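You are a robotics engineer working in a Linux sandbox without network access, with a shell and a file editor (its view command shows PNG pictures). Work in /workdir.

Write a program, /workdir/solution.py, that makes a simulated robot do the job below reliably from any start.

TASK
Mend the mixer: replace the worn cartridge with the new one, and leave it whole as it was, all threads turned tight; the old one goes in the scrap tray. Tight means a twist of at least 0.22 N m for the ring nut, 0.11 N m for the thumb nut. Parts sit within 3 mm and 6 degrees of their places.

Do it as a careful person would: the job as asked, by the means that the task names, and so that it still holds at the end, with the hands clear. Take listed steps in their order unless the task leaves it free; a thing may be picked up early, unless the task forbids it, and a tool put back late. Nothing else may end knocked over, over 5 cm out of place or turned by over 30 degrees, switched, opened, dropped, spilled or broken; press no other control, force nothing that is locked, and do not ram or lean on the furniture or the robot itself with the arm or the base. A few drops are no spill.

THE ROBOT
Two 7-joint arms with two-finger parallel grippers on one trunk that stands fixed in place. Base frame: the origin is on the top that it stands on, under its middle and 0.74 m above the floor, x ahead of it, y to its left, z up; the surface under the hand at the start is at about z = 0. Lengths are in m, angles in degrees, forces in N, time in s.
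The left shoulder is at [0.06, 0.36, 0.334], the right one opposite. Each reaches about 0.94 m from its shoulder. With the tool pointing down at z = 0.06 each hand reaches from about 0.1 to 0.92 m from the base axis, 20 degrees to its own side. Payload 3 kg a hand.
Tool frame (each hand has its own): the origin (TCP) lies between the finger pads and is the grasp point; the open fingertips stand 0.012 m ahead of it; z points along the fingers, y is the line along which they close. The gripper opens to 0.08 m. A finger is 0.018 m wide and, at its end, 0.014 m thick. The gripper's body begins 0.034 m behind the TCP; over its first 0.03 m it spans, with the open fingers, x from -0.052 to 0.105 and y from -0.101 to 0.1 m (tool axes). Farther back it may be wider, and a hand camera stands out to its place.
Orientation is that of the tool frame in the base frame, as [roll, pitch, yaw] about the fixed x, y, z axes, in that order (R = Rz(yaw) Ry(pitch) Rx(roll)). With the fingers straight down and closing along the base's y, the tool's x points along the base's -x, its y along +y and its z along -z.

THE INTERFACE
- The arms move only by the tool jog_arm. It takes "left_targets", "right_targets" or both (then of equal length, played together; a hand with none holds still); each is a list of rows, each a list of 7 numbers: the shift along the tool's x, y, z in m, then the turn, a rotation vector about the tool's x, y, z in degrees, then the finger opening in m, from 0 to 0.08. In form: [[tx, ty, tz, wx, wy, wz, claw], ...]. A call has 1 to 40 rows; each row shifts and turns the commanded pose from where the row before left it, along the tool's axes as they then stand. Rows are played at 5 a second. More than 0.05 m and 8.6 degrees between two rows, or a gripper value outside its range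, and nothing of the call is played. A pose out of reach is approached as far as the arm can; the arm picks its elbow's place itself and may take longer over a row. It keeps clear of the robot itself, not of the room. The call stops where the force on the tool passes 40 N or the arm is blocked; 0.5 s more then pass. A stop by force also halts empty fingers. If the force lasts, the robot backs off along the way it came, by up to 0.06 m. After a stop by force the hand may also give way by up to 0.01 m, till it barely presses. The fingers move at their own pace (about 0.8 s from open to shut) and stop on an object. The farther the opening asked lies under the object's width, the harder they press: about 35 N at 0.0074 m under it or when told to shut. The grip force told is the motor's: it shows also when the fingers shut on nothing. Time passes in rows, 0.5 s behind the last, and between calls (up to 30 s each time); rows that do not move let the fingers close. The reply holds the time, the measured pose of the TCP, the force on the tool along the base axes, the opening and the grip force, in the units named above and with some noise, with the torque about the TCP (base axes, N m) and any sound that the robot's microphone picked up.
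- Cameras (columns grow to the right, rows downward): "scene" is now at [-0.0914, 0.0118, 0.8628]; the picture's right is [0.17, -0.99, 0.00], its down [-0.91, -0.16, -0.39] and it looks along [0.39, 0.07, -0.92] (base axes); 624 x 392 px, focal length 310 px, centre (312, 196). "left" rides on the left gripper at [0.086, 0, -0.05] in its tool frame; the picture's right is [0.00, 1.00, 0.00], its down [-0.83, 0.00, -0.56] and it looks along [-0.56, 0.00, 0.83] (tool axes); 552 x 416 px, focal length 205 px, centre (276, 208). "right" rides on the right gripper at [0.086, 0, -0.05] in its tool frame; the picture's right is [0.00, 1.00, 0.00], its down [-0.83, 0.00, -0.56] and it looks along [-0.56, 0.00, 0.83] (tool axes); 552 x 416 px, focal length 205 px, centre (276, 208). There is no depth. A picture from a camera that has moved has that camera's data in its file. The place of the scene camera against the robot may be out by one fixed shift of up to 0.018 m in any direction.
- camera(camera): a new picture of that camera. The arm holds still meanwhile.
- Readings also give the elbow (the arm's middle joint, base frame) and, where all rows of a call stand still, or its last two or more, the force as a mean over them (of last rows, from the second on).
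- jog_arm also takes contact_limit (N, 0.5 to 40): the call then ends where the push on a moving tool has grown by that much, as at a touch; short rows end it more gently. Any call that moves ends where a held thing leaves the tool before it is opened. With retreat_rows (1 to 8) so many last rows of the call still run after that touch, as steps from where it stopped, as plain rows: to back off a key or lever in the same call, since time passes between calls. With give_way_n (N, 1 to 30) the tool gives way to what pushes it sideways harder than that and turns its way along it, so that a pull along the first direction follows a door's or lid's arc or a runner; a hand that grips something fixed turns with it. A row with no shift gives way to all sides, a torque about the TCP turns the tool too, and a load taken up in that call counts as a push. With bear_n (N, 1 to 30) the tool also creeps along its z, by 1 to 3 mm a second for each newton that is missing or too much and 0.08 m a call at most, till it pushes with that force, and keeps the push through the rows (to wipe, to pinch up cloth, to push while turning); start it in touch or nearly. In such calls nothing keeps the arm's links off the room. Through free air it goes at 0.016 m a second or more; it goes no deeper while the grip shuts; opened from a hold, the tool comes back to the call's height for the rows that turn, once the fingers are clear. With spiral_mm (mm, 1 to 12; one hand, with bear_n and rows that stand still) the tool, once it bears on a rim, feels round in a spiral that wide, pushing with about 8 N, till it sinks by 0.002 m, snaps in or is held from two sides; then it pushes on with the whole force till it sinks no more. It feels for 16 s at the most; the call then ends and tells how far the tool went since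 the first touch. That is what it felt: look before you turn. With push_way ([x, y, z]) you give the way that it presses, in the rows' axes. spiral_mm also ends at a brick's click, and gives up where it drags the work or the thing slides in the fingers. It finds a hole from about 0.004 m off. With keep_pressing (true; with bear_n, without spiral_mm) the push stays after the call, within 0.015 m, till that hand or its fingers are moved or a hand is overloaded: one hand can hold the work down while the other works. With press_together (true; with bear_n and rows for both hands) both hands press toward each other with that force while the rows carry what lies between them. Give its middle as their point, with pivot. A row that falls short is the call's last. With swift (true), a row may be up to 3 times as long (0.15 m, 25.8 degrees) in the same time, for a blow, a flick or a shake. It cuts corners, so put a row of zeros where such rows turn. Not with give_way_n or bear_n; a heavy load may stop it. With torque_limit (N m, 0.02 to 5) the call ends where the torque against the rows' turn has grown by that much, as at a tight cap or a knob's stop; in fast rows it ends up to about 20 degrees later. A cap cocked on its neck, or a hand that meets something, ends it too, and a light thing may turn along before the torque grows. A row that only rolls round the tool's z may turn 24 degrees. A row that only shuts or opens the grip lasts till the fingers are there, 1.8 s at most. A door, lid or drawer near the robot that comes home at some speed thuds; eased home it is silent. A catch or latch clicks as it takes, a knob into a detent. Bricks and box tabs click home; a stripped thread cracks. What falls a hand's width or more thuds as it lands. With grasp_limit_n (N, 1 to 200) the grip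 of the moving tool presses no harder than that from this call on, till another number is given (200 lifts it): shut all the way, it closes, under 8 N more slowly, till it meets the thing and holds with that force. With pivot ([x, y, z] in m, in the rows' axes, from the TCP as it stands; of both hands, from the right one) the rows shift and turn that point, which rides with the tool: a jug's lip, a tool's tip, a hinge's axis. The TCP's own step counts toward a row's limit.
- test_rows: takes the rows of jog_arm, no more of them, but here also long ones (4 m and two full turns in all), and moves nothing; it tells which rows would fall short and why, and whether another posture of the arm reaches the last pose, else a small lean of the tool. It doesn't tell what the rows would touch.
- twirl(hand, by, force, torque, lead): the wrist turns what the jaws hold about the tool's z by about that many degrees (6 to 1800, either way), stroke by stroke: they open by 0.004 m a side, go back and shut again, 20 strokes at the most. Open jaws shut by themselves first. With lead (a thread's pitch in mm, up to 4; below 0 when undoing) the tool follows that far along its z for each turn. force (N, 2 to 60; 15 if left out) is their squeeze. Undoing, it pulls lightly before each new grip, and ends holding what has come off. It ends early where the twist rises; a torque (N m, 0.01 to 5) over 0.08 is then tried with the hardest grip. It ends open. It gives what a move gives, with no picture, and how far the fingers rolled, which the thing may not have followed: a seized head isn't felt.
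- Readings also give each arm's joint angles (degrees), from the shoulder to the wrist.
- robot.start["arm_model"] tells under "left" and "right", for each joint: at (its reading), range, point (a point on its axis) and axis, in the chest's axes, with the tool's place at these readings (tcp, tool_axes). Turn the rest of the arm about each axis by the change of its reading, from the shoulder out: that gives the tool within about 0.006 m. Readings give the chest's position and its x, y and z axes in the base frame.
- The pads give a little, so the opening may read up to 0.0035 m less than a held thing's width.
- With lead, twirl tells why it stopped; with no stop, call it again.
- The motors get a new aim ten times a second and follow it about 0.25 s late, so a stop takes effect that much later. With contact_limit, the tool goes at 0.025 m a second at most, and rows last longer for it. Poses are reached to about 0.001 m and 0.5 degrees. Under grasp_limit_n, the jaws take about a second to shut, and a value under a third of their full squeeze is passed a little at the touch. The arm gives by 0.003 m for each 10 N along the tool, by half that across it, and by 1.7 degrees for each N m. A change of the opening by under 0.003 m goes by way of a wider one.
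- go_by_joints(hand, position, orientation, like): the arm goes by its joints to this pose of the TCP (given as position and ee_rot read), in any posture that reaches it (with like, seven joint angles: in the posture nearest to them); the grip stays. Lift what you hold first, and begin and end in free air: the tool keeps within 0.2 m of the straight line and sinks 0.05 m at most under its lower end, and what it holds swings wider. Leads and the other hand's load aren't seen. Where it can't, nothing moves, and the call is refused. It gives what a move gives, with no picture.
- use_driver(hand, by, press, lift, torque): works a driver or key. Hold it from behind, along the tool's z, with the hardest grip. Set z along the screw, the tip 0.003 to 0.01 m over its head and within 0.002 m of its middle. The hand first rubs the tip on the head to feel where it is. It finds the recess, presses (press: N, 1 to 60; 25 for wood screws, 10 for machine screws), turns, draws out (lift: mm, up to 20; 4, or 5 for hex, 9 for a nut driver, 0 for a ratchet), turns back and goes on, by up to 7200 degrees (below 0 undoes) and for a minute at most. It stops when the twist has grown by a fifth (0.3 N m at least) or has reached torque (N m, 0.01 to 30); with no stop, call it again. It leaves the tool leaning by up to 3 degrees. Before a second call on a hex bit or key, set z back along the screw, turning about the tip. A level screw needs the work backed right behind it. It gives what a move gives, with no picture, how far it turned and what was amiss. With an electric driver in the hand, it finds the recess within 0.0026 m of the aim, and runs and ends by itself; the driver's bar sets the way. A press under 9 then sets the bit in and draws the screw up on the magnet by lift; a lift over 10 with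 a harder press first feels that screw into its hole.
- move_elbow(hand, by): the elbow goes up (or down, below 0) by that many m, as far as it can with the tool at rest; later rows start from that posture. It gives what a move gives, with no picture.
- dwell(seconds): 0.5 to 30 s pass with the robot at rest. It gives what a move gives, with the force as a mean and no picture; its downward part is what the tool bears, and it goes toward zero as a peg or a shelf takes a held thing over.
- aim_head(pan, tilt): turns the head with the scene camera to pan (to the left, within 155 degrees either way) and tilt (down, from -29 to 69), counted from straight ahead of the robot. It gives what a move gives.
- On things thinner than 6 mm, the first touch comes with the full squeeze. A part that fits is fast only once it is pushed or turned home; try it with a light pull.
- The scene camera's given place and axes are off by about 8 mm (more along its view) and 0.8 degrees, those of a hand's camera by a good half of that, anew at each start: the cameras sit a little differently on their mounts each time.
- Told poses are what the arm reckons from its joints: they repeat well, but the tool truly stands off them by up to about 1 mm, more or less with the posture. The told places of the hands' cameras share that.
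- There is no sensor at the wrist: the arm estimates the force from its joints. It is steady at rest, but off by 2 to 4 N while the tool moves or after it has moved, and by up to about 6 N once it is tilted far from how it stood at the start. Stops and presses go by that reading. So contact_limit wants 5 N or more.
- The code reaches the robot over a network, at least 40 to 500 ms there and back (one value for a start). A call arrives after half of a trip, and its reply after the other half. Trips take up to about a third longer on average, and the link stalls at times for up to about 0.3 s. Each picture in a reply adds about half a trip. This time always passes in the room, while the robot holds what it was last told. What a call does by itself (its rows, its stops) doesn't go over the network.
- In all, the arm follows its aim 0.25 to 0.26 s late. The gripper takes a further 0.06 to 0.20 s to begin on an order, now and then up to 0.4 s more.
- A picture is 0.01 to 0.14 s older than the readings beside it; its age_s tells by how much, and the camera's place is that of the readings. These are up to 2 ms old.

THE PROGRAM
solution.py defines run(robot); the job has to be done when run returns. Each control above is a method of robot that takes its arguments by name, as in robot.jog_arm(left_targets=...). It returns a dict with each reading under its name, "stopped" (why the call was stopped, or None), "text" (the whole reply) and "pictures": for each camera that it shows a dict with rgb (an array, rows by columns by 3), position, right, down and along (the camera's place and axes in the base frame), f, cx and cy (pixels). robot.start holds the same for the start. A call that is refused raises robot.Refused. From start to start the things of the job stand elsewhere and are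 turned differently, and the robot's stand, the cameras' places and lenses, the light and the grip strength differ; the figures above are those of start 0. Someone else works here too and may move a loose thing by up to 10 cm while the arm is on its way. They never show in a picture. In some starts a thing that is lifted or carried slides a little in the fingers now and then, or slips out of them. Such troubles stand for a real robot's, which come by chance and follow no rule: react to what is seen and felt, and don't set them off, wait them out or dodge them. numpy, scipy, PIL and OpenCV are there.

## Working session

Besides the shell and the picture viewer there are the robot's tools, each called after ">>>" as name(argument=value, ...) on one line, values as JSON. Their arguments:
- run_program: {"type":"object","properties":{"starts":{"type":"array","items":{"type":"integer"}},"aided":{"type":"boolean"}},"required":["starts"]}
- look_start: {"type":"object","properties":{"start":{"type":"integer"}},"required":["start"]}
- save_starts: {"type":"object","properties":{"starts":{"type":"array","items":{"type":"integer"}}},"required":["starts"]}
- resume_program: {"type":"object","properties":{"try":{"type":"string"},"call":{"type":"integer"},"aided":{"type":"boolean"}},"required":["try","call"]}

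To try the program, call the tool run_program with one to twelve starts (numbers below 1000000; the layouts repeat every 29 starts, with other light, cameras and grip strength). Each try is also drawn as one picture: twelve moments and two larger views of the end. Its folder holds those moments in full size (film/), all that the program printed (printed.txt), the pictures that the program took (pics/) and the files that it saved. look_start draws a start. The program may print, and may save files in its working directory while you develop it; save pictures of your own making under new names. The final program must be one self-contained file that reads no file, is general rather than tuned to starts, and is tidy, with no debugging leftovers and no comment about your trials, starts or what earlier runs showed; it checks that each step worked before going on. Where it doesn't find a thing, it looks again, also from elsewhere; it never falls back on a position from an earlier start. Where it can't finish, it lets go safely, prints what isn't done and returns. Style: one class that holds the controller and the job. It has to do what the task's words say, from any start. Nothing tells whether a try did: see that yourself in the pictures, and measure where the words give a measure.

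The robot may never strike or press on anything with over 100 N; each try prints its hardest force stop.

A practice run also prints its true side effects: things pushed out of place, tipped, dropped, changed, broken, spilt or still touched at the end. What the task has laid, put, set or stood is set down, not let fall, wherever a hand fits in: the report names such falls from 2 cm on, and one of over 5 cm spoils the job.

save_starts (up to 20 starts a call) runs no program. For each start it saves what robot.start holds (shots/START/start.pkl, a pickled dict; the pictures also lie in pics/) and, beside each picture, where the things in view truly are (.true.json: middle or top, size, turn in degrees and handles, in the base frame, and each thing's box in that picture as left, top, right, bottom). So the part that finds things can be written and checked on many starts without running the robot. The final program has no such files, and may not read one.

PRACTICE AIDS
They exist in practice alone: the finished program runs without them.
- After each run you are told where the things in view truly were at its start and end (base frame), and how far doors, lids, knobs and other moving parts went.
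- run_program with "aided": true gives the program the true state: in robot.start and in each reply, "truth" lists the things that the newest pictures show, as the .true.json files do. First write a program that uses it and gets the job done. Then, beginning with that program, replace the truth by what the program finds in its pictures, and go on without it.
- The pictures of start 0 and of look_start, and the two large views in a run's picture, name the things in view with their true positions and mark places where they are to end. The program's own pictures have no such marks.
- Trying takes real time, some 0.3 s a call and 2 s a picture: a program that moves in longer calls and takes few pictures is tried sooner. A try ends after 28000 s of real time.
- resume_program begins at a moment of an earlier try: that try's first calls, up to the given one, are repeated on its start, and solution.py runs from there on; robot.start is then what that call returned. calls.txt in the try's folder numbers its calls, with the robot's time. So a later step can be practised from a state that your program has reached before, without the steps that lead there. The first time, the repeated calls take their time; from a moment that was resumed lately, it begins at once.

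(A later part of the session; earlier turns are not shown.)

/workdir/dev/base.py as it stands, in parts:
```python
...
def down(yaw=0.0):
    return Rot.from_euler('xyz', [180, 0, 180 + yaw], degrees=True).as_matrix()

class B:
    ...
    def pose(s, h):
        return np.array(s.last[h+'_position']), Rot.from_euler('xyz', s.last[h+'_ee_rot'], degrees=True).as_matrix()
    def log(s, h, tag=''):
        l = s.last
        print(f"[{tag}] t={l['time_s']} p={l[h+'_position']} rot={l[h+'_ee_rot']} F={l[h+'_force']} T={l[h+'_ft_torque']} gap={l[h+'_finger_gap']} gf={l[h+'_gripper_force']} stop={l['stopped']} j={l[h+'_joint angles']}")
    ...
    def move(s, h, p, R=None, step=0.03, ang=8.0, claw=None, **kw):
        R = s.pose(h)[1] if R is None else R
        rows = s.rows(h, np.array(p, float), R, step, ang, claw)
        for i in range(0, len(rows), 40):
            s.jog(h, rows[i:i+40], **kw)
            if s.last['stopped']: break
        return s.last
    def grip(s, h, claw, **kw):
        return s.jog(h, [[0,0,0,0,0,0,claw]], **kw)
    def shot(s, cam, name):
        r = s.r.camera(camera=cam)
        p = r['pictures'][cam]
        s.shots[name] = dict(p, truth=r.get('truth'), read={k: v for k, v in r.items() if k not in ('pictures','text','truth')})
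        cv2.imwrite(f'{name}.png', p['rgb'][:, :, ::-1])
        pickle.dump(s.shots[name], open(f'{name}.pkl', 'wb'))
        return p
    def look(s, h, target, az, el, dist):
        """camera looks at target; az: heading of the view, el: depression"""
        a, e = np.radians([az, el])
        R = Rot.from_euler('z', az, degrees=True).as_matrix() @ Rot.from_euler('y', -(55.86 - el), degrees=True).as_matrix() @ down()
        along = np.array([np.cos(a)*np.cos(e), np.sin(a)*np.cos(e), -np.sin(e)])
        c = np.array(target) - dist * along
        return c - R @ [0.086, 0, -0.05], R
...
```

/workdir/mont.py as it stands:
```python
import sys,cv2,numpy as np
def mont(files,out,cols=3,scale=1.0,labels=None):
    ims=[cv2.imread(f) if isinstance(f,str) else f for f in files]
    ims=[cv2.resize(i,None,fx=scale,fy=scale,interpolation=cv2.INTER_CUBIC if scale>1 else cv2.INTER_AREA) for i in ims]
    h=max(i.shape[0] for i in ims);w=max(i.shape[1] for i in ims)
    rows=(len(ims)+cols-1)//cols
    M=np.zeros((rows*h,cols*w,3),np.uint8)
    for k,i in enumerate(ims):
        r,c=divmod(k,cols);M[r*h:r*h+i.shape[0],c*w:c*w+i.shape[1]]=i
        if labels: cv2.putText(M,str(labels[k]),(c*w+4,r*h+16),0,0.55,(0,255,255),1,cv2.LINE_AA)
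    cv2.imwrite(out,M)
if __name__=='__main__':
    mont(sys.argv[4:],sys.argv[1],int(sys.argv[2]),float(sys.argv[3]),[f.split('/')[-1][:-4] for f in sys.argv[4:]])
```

View /workdir/pics/m1.png

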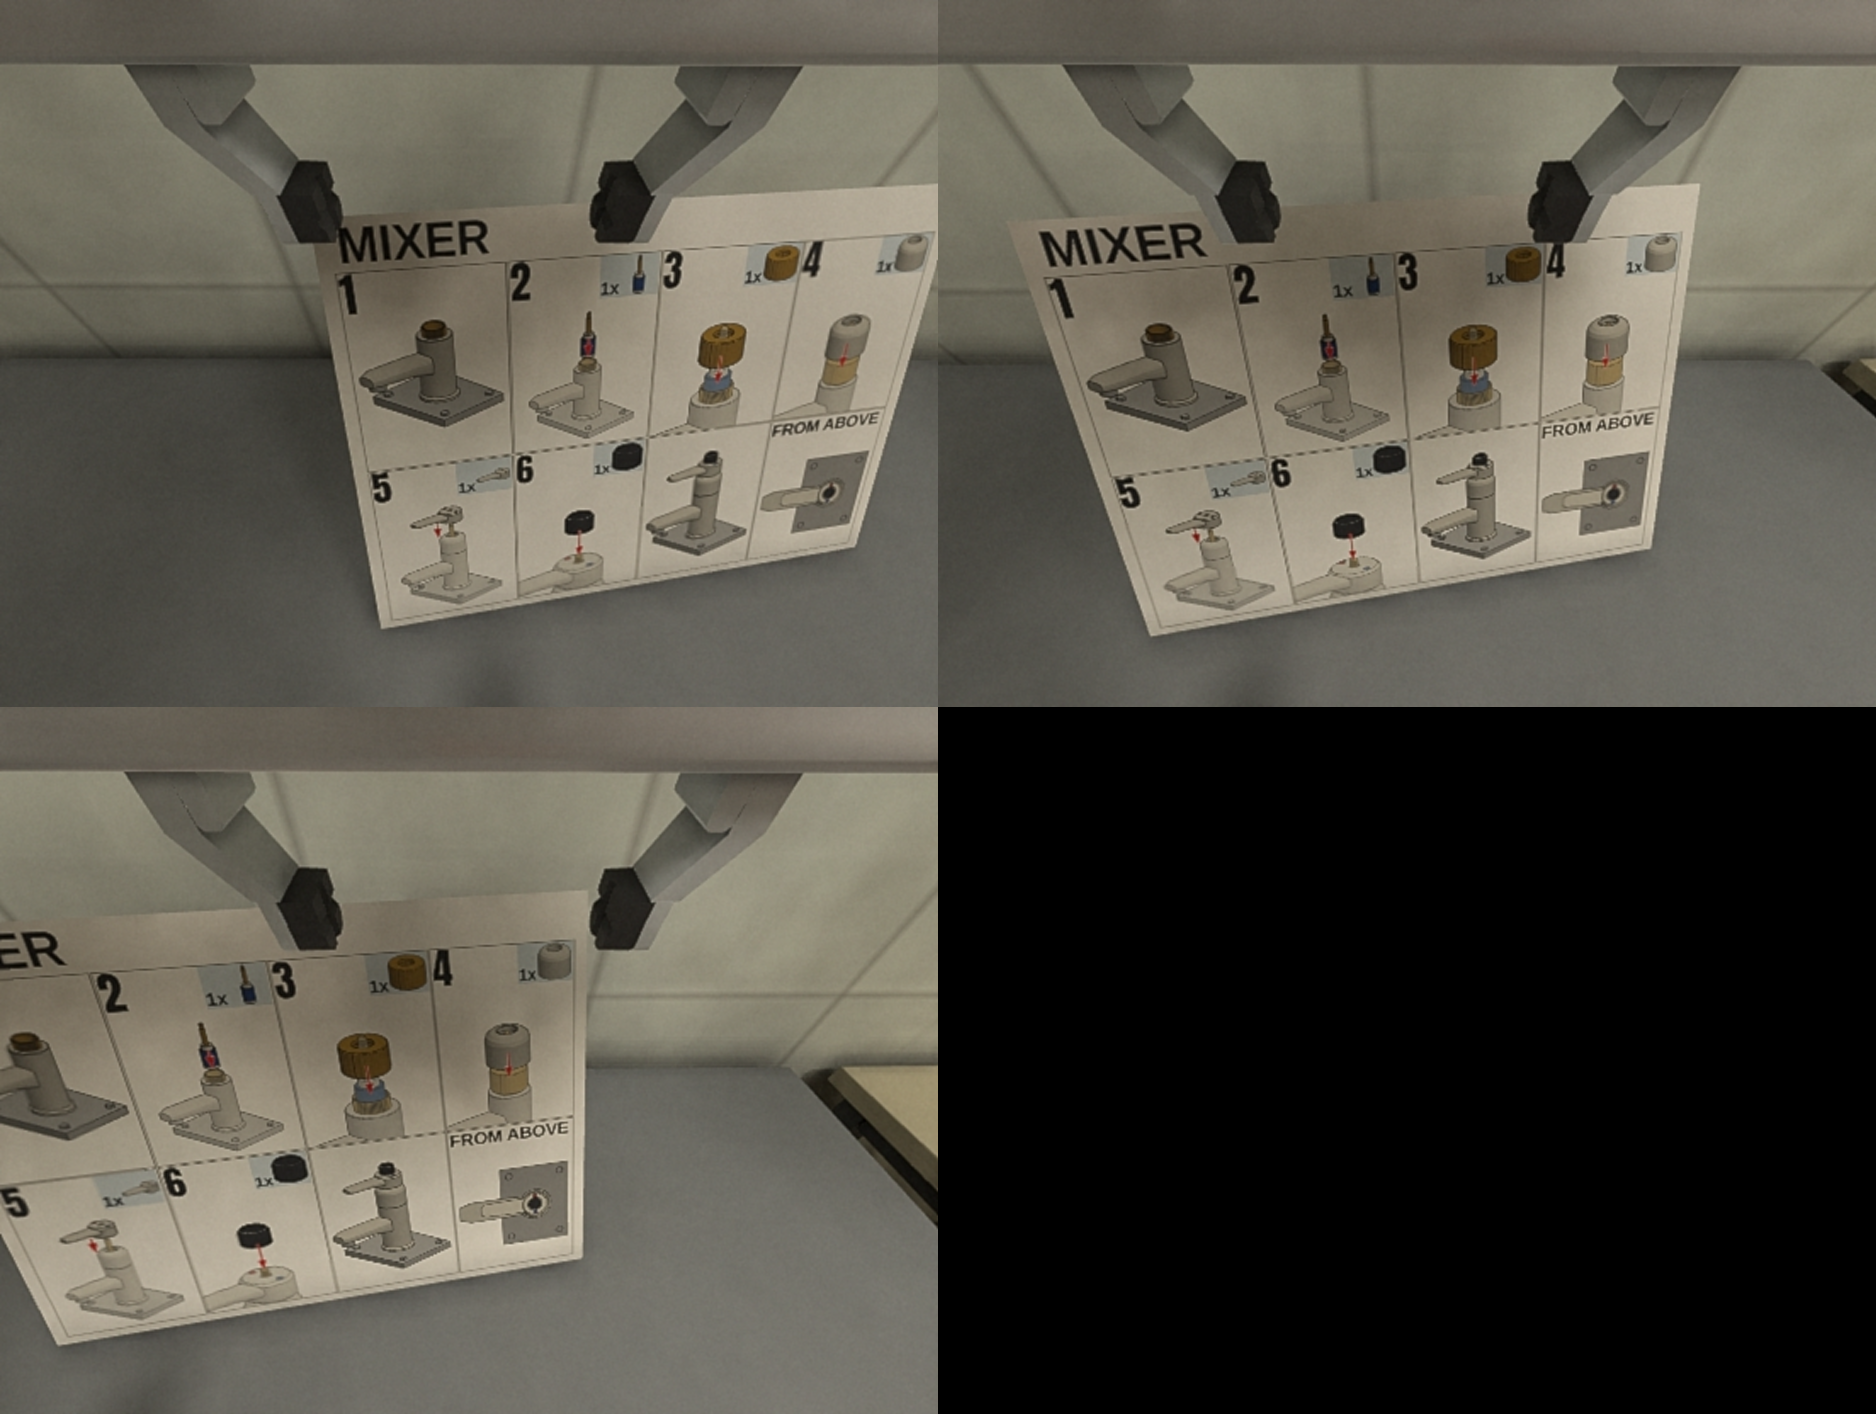

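View /workdir/pics/m2.png

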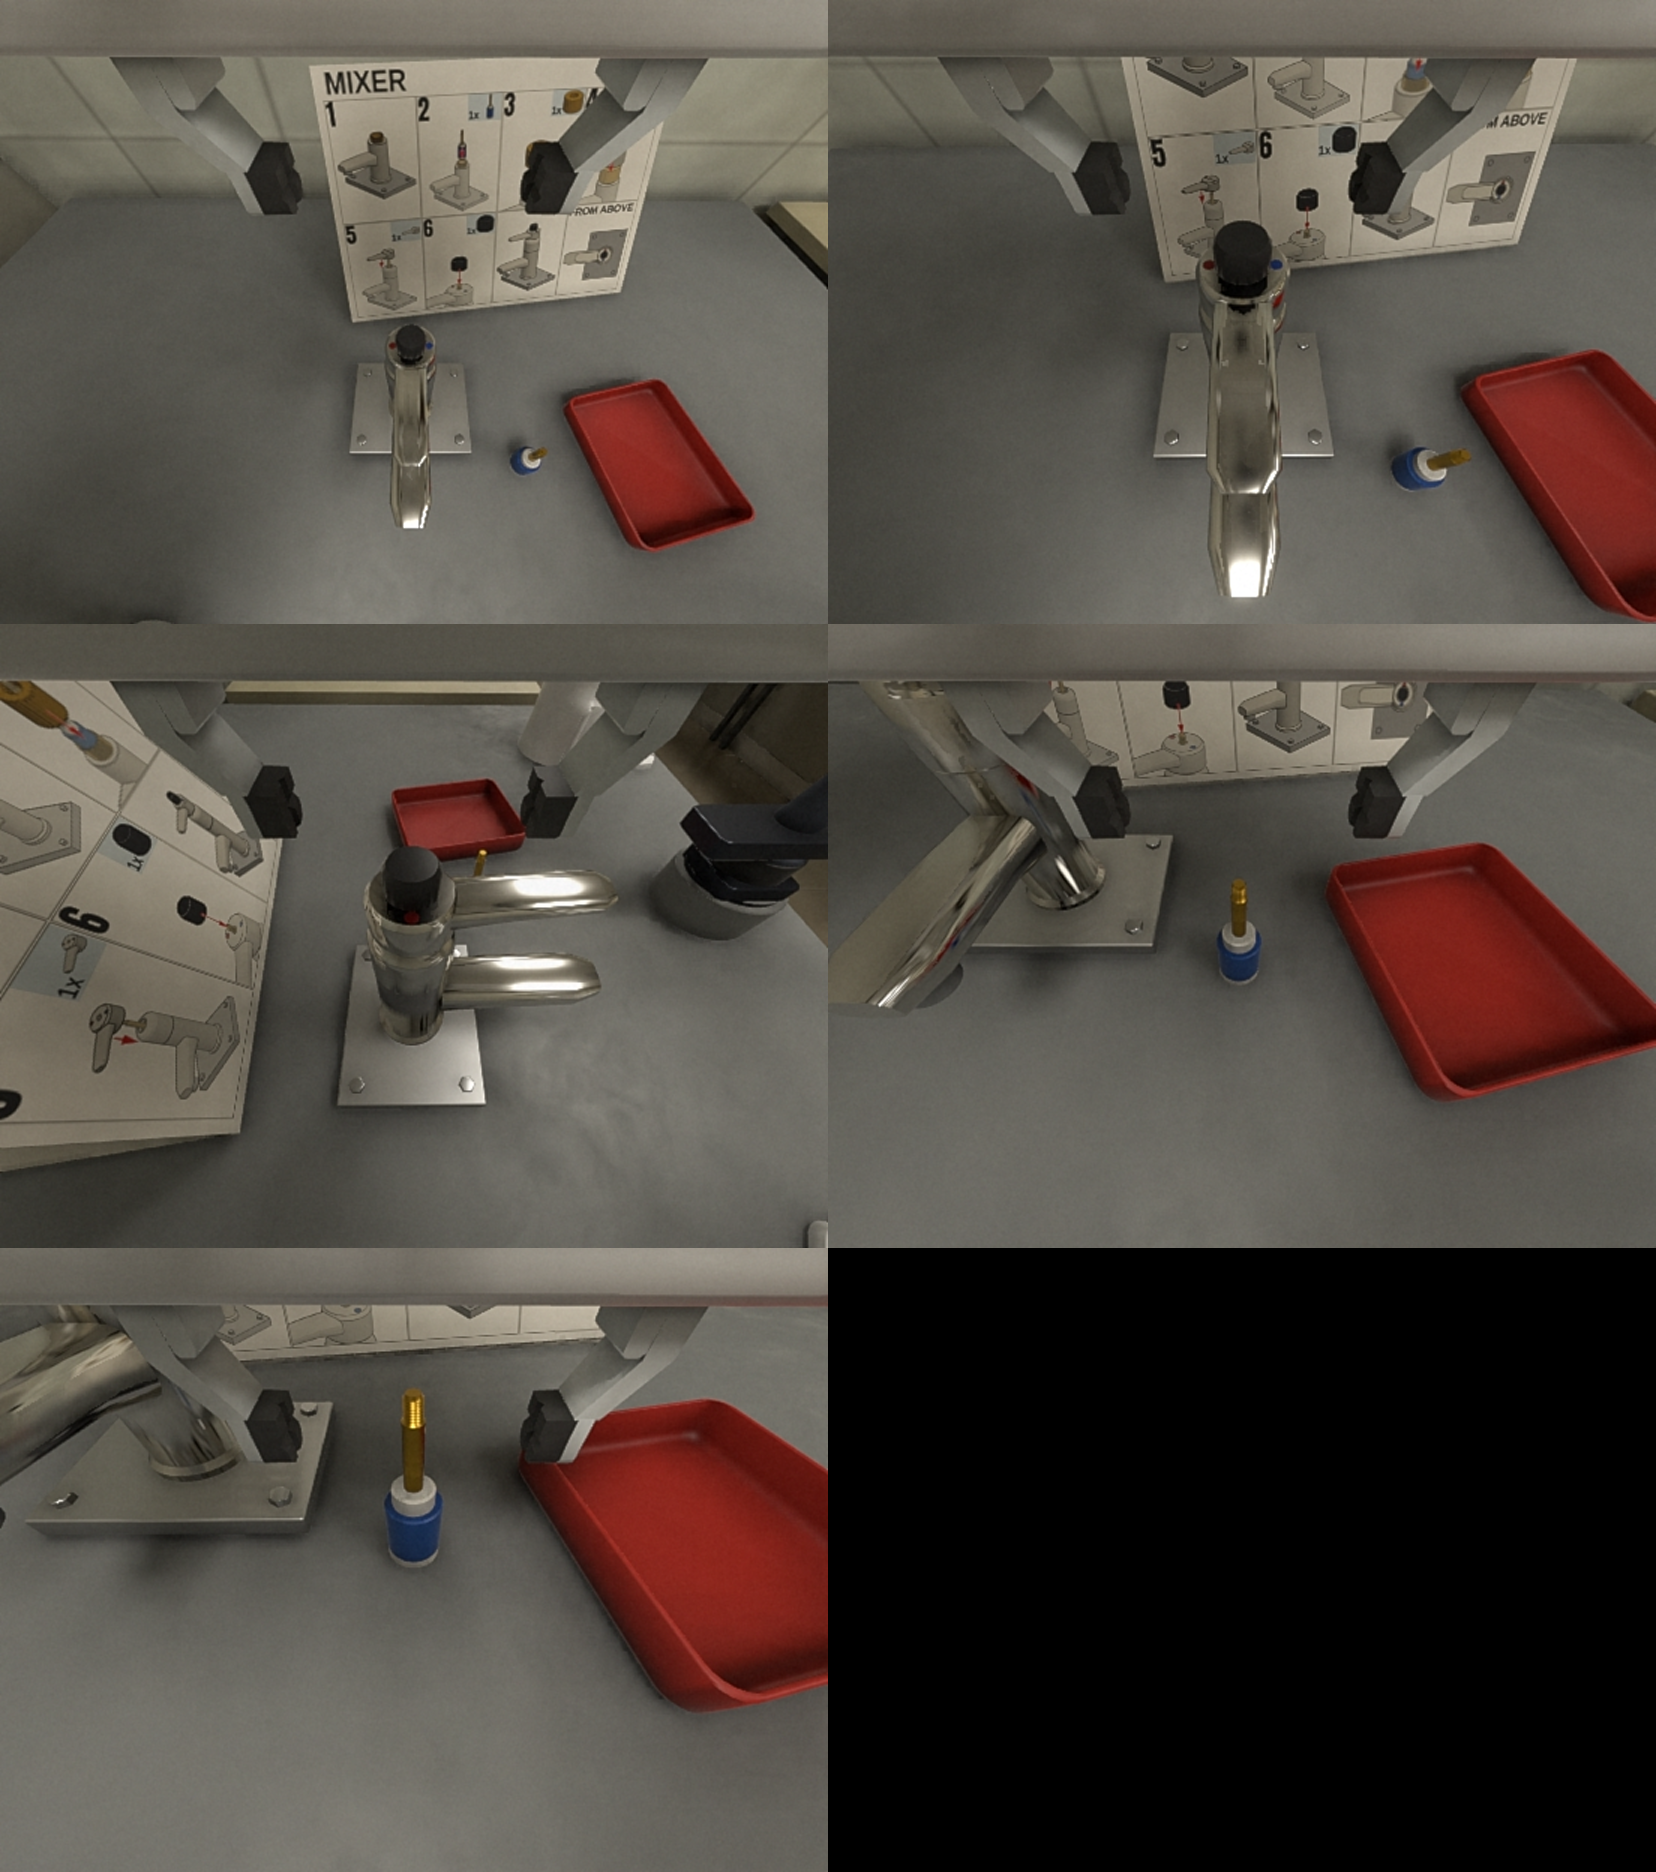

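```bash
cd /workdir; cat dev/base.py > solution.py; cat >> solution.py <<'E'
def say(b):
    print('   TEXT:', ' | '.join(l for l in b.last['text'].split('\n') if not l.startswith(('left_','right_','chest','head','time_s'))))
def tr(b, names=None):
    for t in b.last.get('truth') or []:
        if t['name'] not in ('leaflet','scrap','scrap tray'): print('     ', t)
def run(robot):
    b = B(robot)
    h='left'
    M=np.array([0.322,0.13])
    b.move('right', [0.30,-0.3,0.40], down())
    b.move(h, [0.32,0.13,0.42], down()); b.log(h)
    # side camera
    p,R=b.look('right',[*M,0.15],90,35,0.17); print(p)
    b.move('right',p+[0,-0.08,0.05],R); b.log('right')
    b.shot('right','s0')
    b.move(h, [*M,0.22], down(),claw=0.045); b.log(h)
    b.move(h, [*M,0.18], down(), step=0.01); b.log(h)
    b.shot(h,'n0')
    b.grip(h,0.0,grasp_limit_n=20); b.log(h,'grip'); say(b)
    b.shot(h,'n1')
    for i in range(6):
        b.last=robot.twirl(hand=h,by=-360,force=30,lead=-1.0); b.log(h,'twirl'); say(b)
        b.shot('right',f's{i+1}')
        b.last=b.last
        for t in b.shots[f's{i+1}']['truth']:
            if 'thumb' in t['name']: print(t)
        if b.last[h+'_gripper_force']>3: break
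E
```

```text
(no output)
```

>>> run_program(starts=[0], aided=true)

```text
start 0: the program ran to its end; ended at 127 s after 15 calls; force stops 1, the hardest at 40 N; side effects: mx finial is still touched; picture: runs/005_start0/film.png
truly, at the start (base frame, m): new cartridge middle [0.257, 0.005, 0.04], turned 62.0 degrees; dome cover middle [0.322, 0.13, 0.123], turned -90.0 degrees; mixer handle middle [0.289, 0.13, 0.156], turned -90.0 degrees; thumb nut middle [0.322, 0.13, 0.174], turned -90.0 degrees; scrap top [0.264, -0.135, 0.004], turned -78.0 degrees; leaflet middle [0.569, 0.02, 0.133], turned -82.0 degrees; scrap tray middle [0.264, -0.135, 0.014], turned -78.0 degrees
truly, at the end (base frame, m): new cartridge middle [0.257, 0.005, 0.04], turned 62.0 degrees; dome cover middle [0.322, 0.13, 0.123], turned -90.0 degrees; mixer handle middle [0.289, 0.13, 0.156], turned -90.0 degrees; thumb nut middle [0.322, 0.13, 0.182], turned -89.0 degrees; scrap top [0.264, -0.135, 0.004], turned -78.0 degrees; leaflet middle [0.569, 0.02, 0.133], turned -82.0 degrees; scrap tray middle [0.264, -0.135, 0.014], turned -78.0 degrees
=5.5 p=[0.3199, 0.1298, 0.4205] rot=[179.9, 0.1, 180.0] F=[0.6, 0.3, 0.5] T=[-0.07, 0.11, 0.05] gap=0.0801 gf=0.0 stop=None j=[15.7, -41.7, 20.0, 141.2, 13.2, 79.0, 28.4]
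[0.322  0.0889 0.2314]
[] t=8.5 p=[0.3216, 0.0092, 0.2813] rot=[-179.9, 20.5, -89.8] F=[0.3, -0.4, 1.3] T=[-0.03, 0.02, 0.0] gap=0.0801 gf=0.0 stop=None j=[107.4, -33.1, -58.3, 151.5, -27.3, 33.5, -19.3]
[] t=10.7 p=[0.3234, 0.1325, 0.2765] rot=[-175.1, 0.7, -179.9] F=[0.1, 1.0, -0.1] T=[-0.02, -0.08, -0.06] gap=0.045 gf=0.0 stop=stopped in row 7 (left hand): the force on the tool passed its limit at 40 N (the readings are from after the stop); the commanded pose is now the measured one j=[18.5, -36.5, 21.9, 160.5, 20.8, 52.3, 24.3]
[] t=13.4 p=[0.3212, 0.1312, 0.181] rot=[179.3, -0.2, 179.8] F=[1.0, 0.5, 1.3] T=[-0.09, 0.09, -0.03] gap=0.045 gf=0.0 stop=None j=[15.2, -20.9, 29.8, 163.9, 16.7, 36.2, 29.4]
[grip] t=15.4 p=[0.3216, 0.1301, 0.1805] rot=[179.3, -0.1, 179.7] F=[0.2, -4.3, -0.1] T=[0.07, 0.03, 0.01] gap=0.0243 gf=20.8 stop=None j=[15.2, -20.7, 29.9, 163.9, 16.7, 35.9, 29.4]
   TEXT: left joints allow a turn about the tool's z of: [290.0, -120.0] | stops so far: 1, the hardest at 40 N
[twirl] t=59.6 p=[0.3218, 0.1301, 0.1817] rot=[179.3, -0.3, 178.7] F=[-0.3, -0.7, 0.0] T=[0.07, -0.06, -0.13] gap=0.0381 gf=0.1 stop=None j=[15.4, -20.7, 29.5, 163.7, 16.5, 36.4, 28.5]
   TEXT: stops so far: 1, the hardest at 40 N | fingers rolled: -360.0 | strokes: 5
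{'name': 'thumb nut', 'centre': [0.322, 0.13, 0.175], 'size': [0.025, 0.025, 0.017], 'yaw': -90.0, 'tilt': 0, 'foot_top_z': [0.166, 0.183]}
[twirl] t=94.2 p=[0.3223, 0.1299, 0.1832] rot=[179.2, -0.5, 179.0] F=[-1.0, 0.7, 0.5] T=[0.06, -0.07, 0.01] gap=0.0381 gf=0.1 stop=None j=[16.4, -20.6, 28.1, 163.4, 15.6, 36.9, 29.3]
   TEXT: stops so far: 1, the hardest at 40 N | fingers rolled: -360.0 | strokes: 4
{'name': 'thumb nut', 'centre': [0.322, 0.13, 0.176], 'size': [0.025, 0.025, 0.017], 'yaw': -89.0, 'tilt': 0, 'foot_top_z': [0.167, 0.184]}
[twirl] t=126.5 p=[0.3215, 0.13, 0.1892] rot=[179.1, -0.2, 179.3] F=[0.4, -0.3, -0.6] T=[-0.02, 0.0, -0.13] gap=0.0243 gf=27.1 stop=it has come off its thread and is still held j=[16.4, -22.0, 28.4, 163.4, 15.9, 38.0, 29.5]
   TEXT: stops so far: 1, the hardest at 40 N | fingers rolled: -360.0 | strokes: 4 | stopped: it has come off its thread and is still held
{'name': 'thumb nut', 'centre': [0.322, 0.13, 0.182], 'size': [0.025, 0.025, 0.017], 'yaw': -89.0, 'tilt': 0, 'foot_top_z': [0.173, 0.19]}
```

```bash
cd /workdir; cat > mm.py <<'E'
import sys
from mont import *
# mm.py rundir cols scale crop(x0,y0,x1,y1 of the upright picture or -) names...
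d,cols,sc,crop=sys.argv[1:5]
ims=[]
for n in sys.argv[5:]:
    i=cv2.imread(f'{d}/{n}.png')
    if i.shape[1]==552: i=i[::-1,::-1].copy()
    if crop!='-':
        x0,y0,x1,y1=map(int,crop.split(',')); i=i[y0:y1,x0:x1]
    ims.append(i)
mont(ims,'pics/m1.png',int(cols),float(sc),sys.argv[5:])
E
python3 mm.py runs/005_start0 3 1 - s0 n0 n1 s1 s2 s3; cat runs/005_start0/calls.txt
```

```text
1 2.8 s jog_arm
2 5.5 s jog_arm
3 8.5 s jog_arm
4 8.7 s camera
5 10.7 s jog_arm
6 13.4 s jog_arm
7 13.5 s camera
8 15.4 s jog_arm
9 15.6 s camera
10 59.6 s twirl
11 59.7 s camera
12 94.2 s twirl
13 94.3 s camera
14 126.5 s twirl
15 126.7 s camera
```

View /workdir/pics/m1.png

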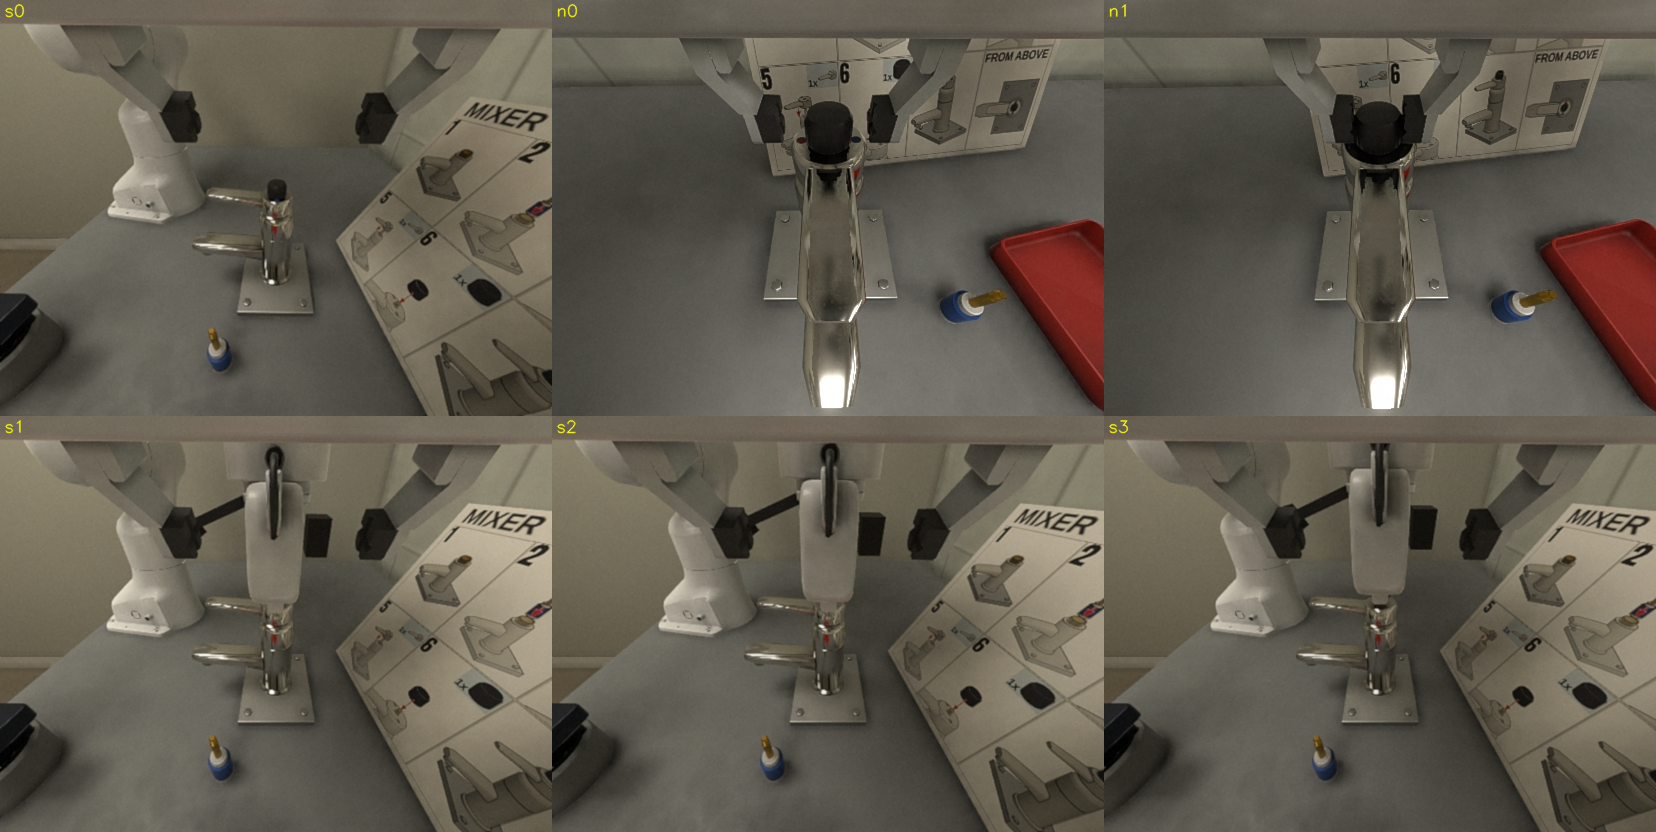

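View /workdir/runs/005_start0/film.png

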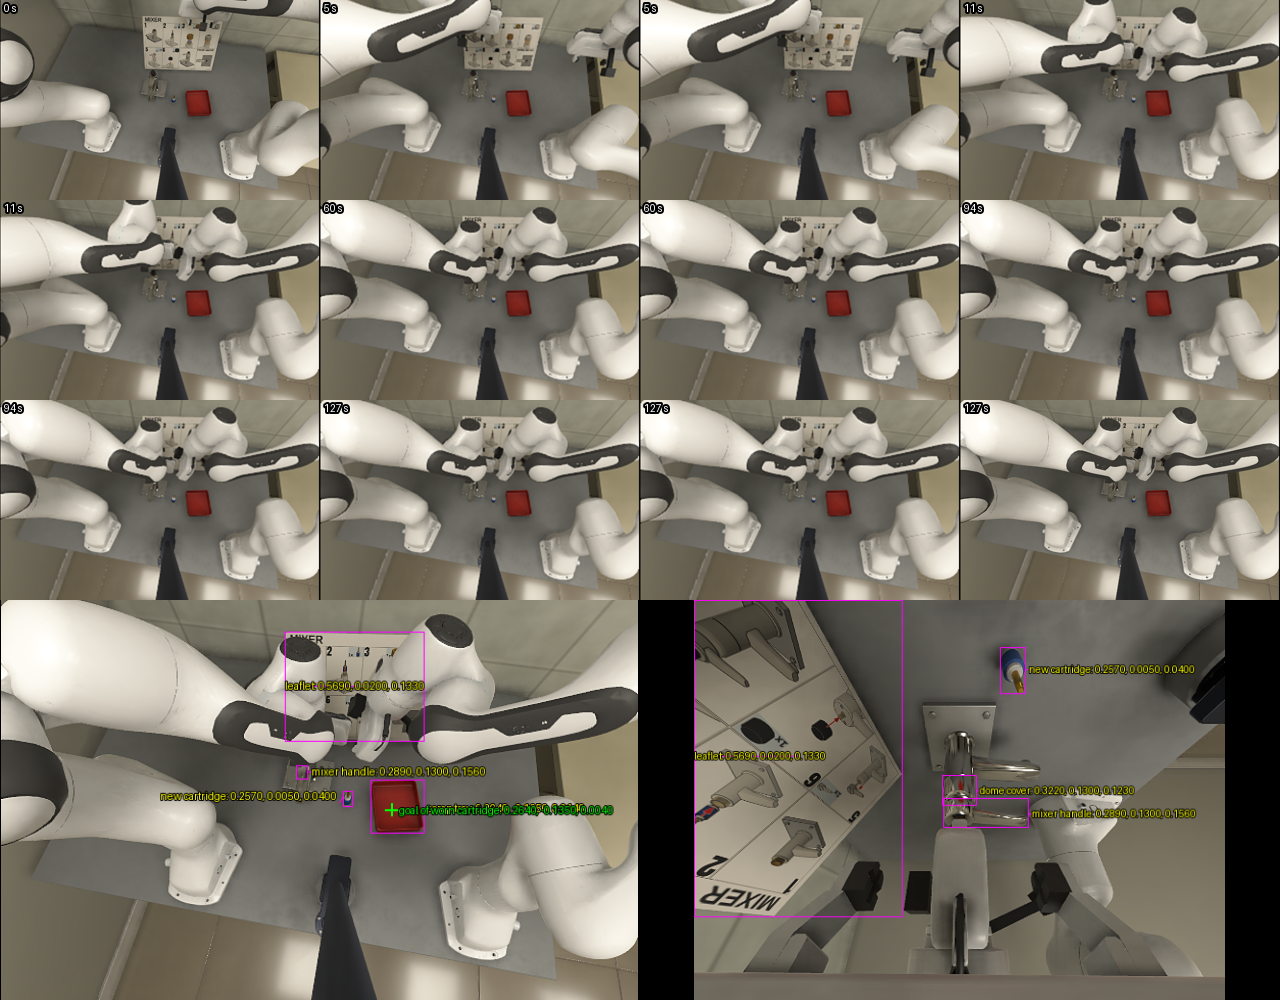

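```bash
cd /workdir; cat >> dev/base.py <<'E'
def say(b):
    print('   TEXT:', ' | '.join(l for l in b.last['text'].split('\n') if not l.startswith(('left_','right_','chest','head','time_s','left j','right j'))))
def tr(b, name):
    for t in b.shots[name]['truth'] or []:
        if t['name'] not in ('leaflet','scrap','scrap tray'): print('     ',name, t['name'],t['centre'],t['size'],t['yaw'],t['tilt'],t['foot_top_z'])
def settle(b,h,p,R):
    for i in range(3):
        b.move(h,p,R)
        if np.linalg.norm(b.pose(h)[0]-p)<0.0003: break
    print('settle',i,b.pose(h)[0]-p)
def under(b,name):
    R=Rot.from_euler('x',-90,degrees=True).as_matrix()@down()
    b.move('left',[0.33,0.2,0.33],down()); 
    b.move('left',[0.33,0.1,0.33],R); b.log('left','under')
    Rr=Rot.from_euler('x',90,degrees=True).as_matrix()@down()
    b.move('right',[0.416,-0.15,0.33],Rr)
    b.move('right',[0.416,0.055,0.33],Rr); b.log('right','under')
    b.shot('right',name)
    b.move('right',[0.416,0.055,0.30],Rr)
    b.shot('right',name+'b')
    b.move('right',[0.416,-0.2,0.33],Rr)
    b.move('left',[0.33,0.2,0.33],down())
def put(b,h,xy,z,claw):
    b.move(h,[*xy,0.27],down()); b.move(h,[*xy,z+0.02],down())
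    b.move(h,[*xy,z-0.01],down(),step=0.002,contact_limit=6); b.log(h,'put')
    b.grip(h,claw); b.move(h,[*xy,0.09],down())
E
cat dev/base.py > solution.py; cat >> solution.py <<'E'
def run(robot):
    b = B(robot); b.claw['left']=0
    h='left'
    M=np.array([0.322,0.13])
    b.move('right', [0.33,-0.25,0.35], down())
    b.move(h, [*M,0.23], down(), step=0.01); b.log(h); b.shot(h,'a0')
    under(b,'u_nut')
    put(b,h,[0.42,0.33],0.015,0.045); b.shot(h,'p_nut'); tr(b,'p_nut')
    b.move(h,[0.42,0.33,0.27]); b.move(h,[*M,0.27],claw=0.065)
    b.move(h,[*M,0.19]); b.shot(h,'h0')
    settle(b,h,np.array([*M,0.156]),down())
    b.grip(h,0,grasp_limit_n=30); b.log(h,'grip handle'); b.shot(h,'h1')
    b.move(h,[*M,0.21],down(),step=0.004); b.log(h,'lift'); say(b); b.shot(h,'h2'); tr(b,'h2')
    b.move(h,[*M,0.27],down())
    under(b,'u_handle')
    put(b,h,[0.38,0.42],0.014,0.065); b.shot(h,'p_handle'); tr(b,'p_handle')
    b.move(h,[0.38,0.42,0.27]); b.move(h,[*M,0.27],claw=0.07)
    b.move(h,[*M,0.19]); b.shot(h,'d0')
    b.move(h,[*M,0.19],down(-60)); b.shot(h,'d0b')
    b.move(h,[*M,0.19],down())
    settle(b,h,np.array([*M,0.140]),down()); b.shot(h,'d1')
E
```

```text
(no output)
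```

>>> resume_program(try="runs/005_start0", call=15, aided=true)

```text
start 0: the program ran to its end; ended at 213 s after 55 calls; force stops 1, the hardest at 40 N; side effects: none; picture: runs/006_start0/film.png
truly, at the start (base frame, m): new cartridge middle [0.257, 0.005, 0.04], turned 62.0 degrees; dome cover middle [0.322, 0.13, 0.123], turned -90.0 degrees; mixer handle middle [0.289, 0.13, 0.156], turned -90.0 degrees; thumb nut middle [0.322, 0.13, 0.174], turned -90.0 degrees; scrap top [0.264, -0.135, 0.004], turned -78.0 degrees; leaflet middle [0.569, 0.02, 0.133], turned -82.0 degrees; scrap tray middle [0.264, -0.135, 0.014], turned -78.0 degrees
truly, at the end (base frame, m): new cartridge middle [0.257, 0.005, 0.04], turned 62.0 degrees; ring nut middle [0.322, 0.13, 0.12], turned -90.0 degrees; dome cover middle [0.322, 0.13, 0.123], turned -90.0 degrees; mixer handle middle [0.347, 0.42, 0.013], turned -90.0 degrees; thumb nut middle [0.42, 0.329, 0.009], turned -88.0 degrees; worn cartridge middle [0.322, 0.13, 0.133], turned -90.0 degrees; scrap top [0.264, -0.135, 0.004], turned -78.0 degrees; leaflet middle [0.569, 0.02, 0.133], turned -82.0 degrees; scrap tray middle [0.264, -0.135, 0.014], turned -78.0 degrees
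.025, 0.079] 62.0 0 [0.0, 0.079]
      p_nut dome cover [0.322, 0.13, 0.123] [0.048, 0.048, 0.036] -90.0 0 [0.105, 0.141]
      p_nut mixer handle [0.289, 0.13, 0.156] [0.043, 0.109, 0.026] -90.0 0 [0.143, 0.169]
      p_nut thumb nut [0.42, 0.329, 0.009] [0.025, 0.025, 0.017] -88.0 0 [0.0, 0.017]
      p_nut worn cartridge [0.322, 0.13, 0.133] [0.025, 0.025, 0.079] -90.0 0 [0.094, 0.173]
settle 1 [0.0002 0.     0.    ]
[grip handle] t=167.8 p=[0.3222, 0.1298, 0.1559] rot=[-179.6, -0.2, -179.8] F=[-0.2, 0.8, 0.8] T=[-0.08, 0.04, 0.05] gap=0.0429 gf=27.9 stop=None j=[17.7, -15.2, 26.9, 165.0, 14.8, 29.3, 30.9]
[lift] t=171.5 p=[0.3215, 0.1304, 0.2112] rot=[179.9, -0.2, -179.8] F=[0.6, 0.4, -1.0] T=[0.01, 0.11, -0.01] gap=0.0429 gf=28.3 stop=None j=[19.3, -25.6, 24.6, 162.8, 15.7, 42.1, 30.0]
   TEXT: heard: pop | stops so far: 1, the hardest at 40 N
      h2 new cartridge [0.257, 0.005, 0.04] [0.025, 0.025, 0.079] 62.0 0 [0.0, 0.079]
      h2 dome cover [0.322, 0.13, 0.123] [0.048, 0.048, 0.036] -90.0 0 [0.105, 0.141]
      h2 mixer handle [0.288, 0.13, 0.211] [0.043, 0.109, 0.026] -90.0 0 [0.198, 0.225]
      h2 thumb nut [0.42, 0.329, 0.009] [0.025, 0.025, 0.017] -88.0 0 [0.0, 0.017]
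      h2 worn cartridge [0.322, 0.13, 0.133] [0.025, 0.025, 0.079] -90.0 0 [0.094, 0.173]
[under] t=177.3 p=[0.3305, 0.0992, 0.3305] rot=[-90.0, 0.0, -179.9] F=[0.8, -1.7, -0.3] T=[0.13, 0.2, -0.17] gap=0.0429 gf=27.6 stop=None j=[58.3, -38.7, -43.1, 169.8, 92.1, 56.8, -55.1]
[under] t=180.4 p=[0.4158, 0.0554, 0.3298] rot=[90.0, 0.1, 180.0] F=[0.1, -1.1, 0.3] T=[0.22, -0.34, -0.16] gap=0.0801 gf=0.0 stop=None j=[131.1, -91.5, -87.9, 151.1, 11.4, -12.4, -10.7]
[put] t=194.8 p=[0.3804, 0.4203, 0.013] rot=[179.8, 0.1, 180.0] F=[-0.9, -0.6, 2.3] T=[0.01, 0.02, 0.0] gap=0.0429 gf=27.9 stop=stopped in row 13 (left hand): the force on the tool changed by as much as was asked; the commanded pose now lies on the row's line, as far along as the tool got j=[-8.7, 18.5, 2.2, 164.6, 15.6, -3.3, -22.2]
      p_handle new cartridge [0.257, 0.005, 0.04] [0.025, 0.025, 0.079] 62.0 0 [0.0, 0.079]
      p_handle dome cover [0.322, 0.13, 0.123] [0.048, 0.048, 0.036] -90.0 0 [0.105, 0.141]
      p_handle mixer handle [0.347, 0.42, 0.013] [0.043, 0.109, 0.026] -90.0 0 [0.0, 0.026]
      p_handle thumb nut [0.42, 0.329, 0.009] [0.025, 0.025, 0.017] -88.0 0 [0.0, 0.017]
      p_handle worn cartridge [0.322, 0.13, 0.133] [0.025, 0.025, 0.079] -90.0 0 [0.094, 0.173]
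settle 2 [-0.0005  0.0004  0.0006]
```

```bash
cd /workdir; python3 mm.py runs/006_start0 4 1.6 140,30,412,290 a0 u_nut u_nutb p_nut h0 h1 h2 u_handle u_handleb p_handle d0 d0b d1; tail -3 runs/006_start0/calls.txt
```

```text
68 211.5 s jog_arm
69 212.3 s jog_arm
70 212.5 s camera
```

View /workdir/pics/m1.png

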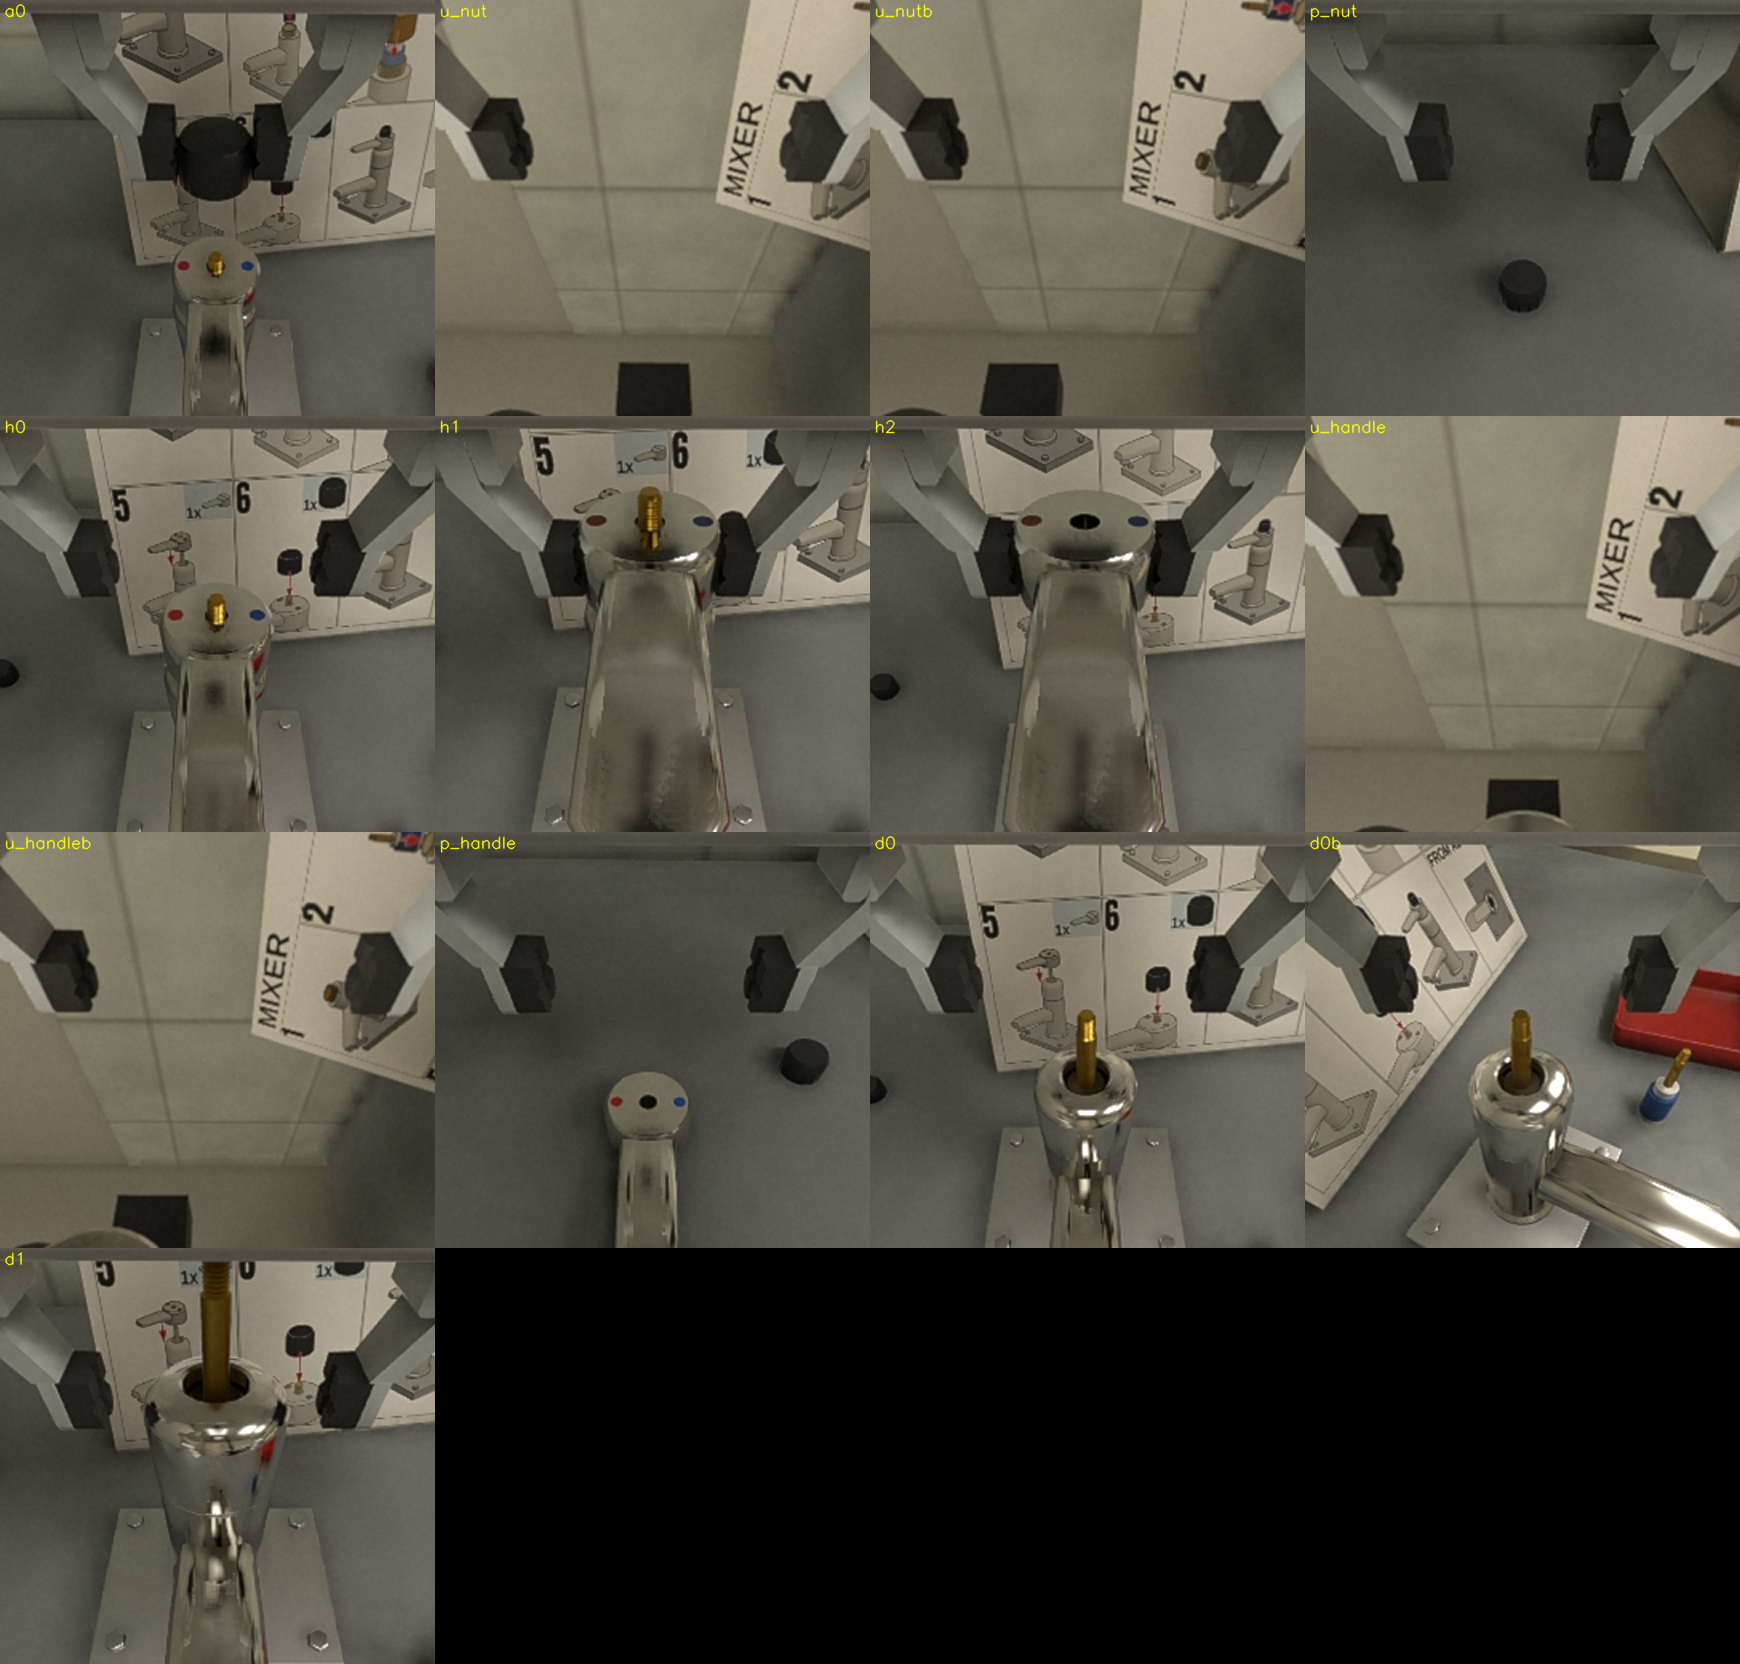

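```bash
cd /workdir; python3 mm.py runs/006_start0 4 2 170,256,390,416 u_nut u_nutb u_handle u_handleb; cat dev/base.py > solution.py; cat >> solution.py <<'E'
def run(robot):
    b = B(robot); b.claw['left']=0.07
    h='left'
    M=np.array([0.322,0.13])
    b.move(h,[*M,0.125],down(),step=0.001,contact_limit=6); b.log(h,'probe')
    z=b.pose(h)[0][2]
    b.move(h,[*M,z+0.002],down()); b.log(h)
    b.grip(h,0,grasp_limit_n=30); b.log(h,'grip dome'); b.shot(h,'d2')
    b.move(h,[*M,0.16],down(),step=0.002); b.log(h,'lift'); say(b)
    b.move(h,[*M,0.23],down(),step=0.01); b.log(h,'lift'); say(b); b.shot(h,'d3'); tr(b,'d3')
    b.move(h,[*M,0.27],down())
    under(b,'u_dome')
    put(b,h,[0.30,0.30],z+0.002-0.105,0.07); b.shot(h,'p_dome'); tr(b,'p_dome')
    b.move(h,[0.30,0.30,0.27]); b.move(h,[*M,0.27],claw=0.065)
    b.move(h,[*M,0.19]); b.shot(h,'r0')
    b.move(h,[*M,0.19],down(-60)); b.shot(h,'r0b')
    b.move(h,[*M,0.19],down())
    settle(b,h,np.array([*M,z+0.002]),down()); b.shot(h,'r1')
E
```

```text
(no output)
```

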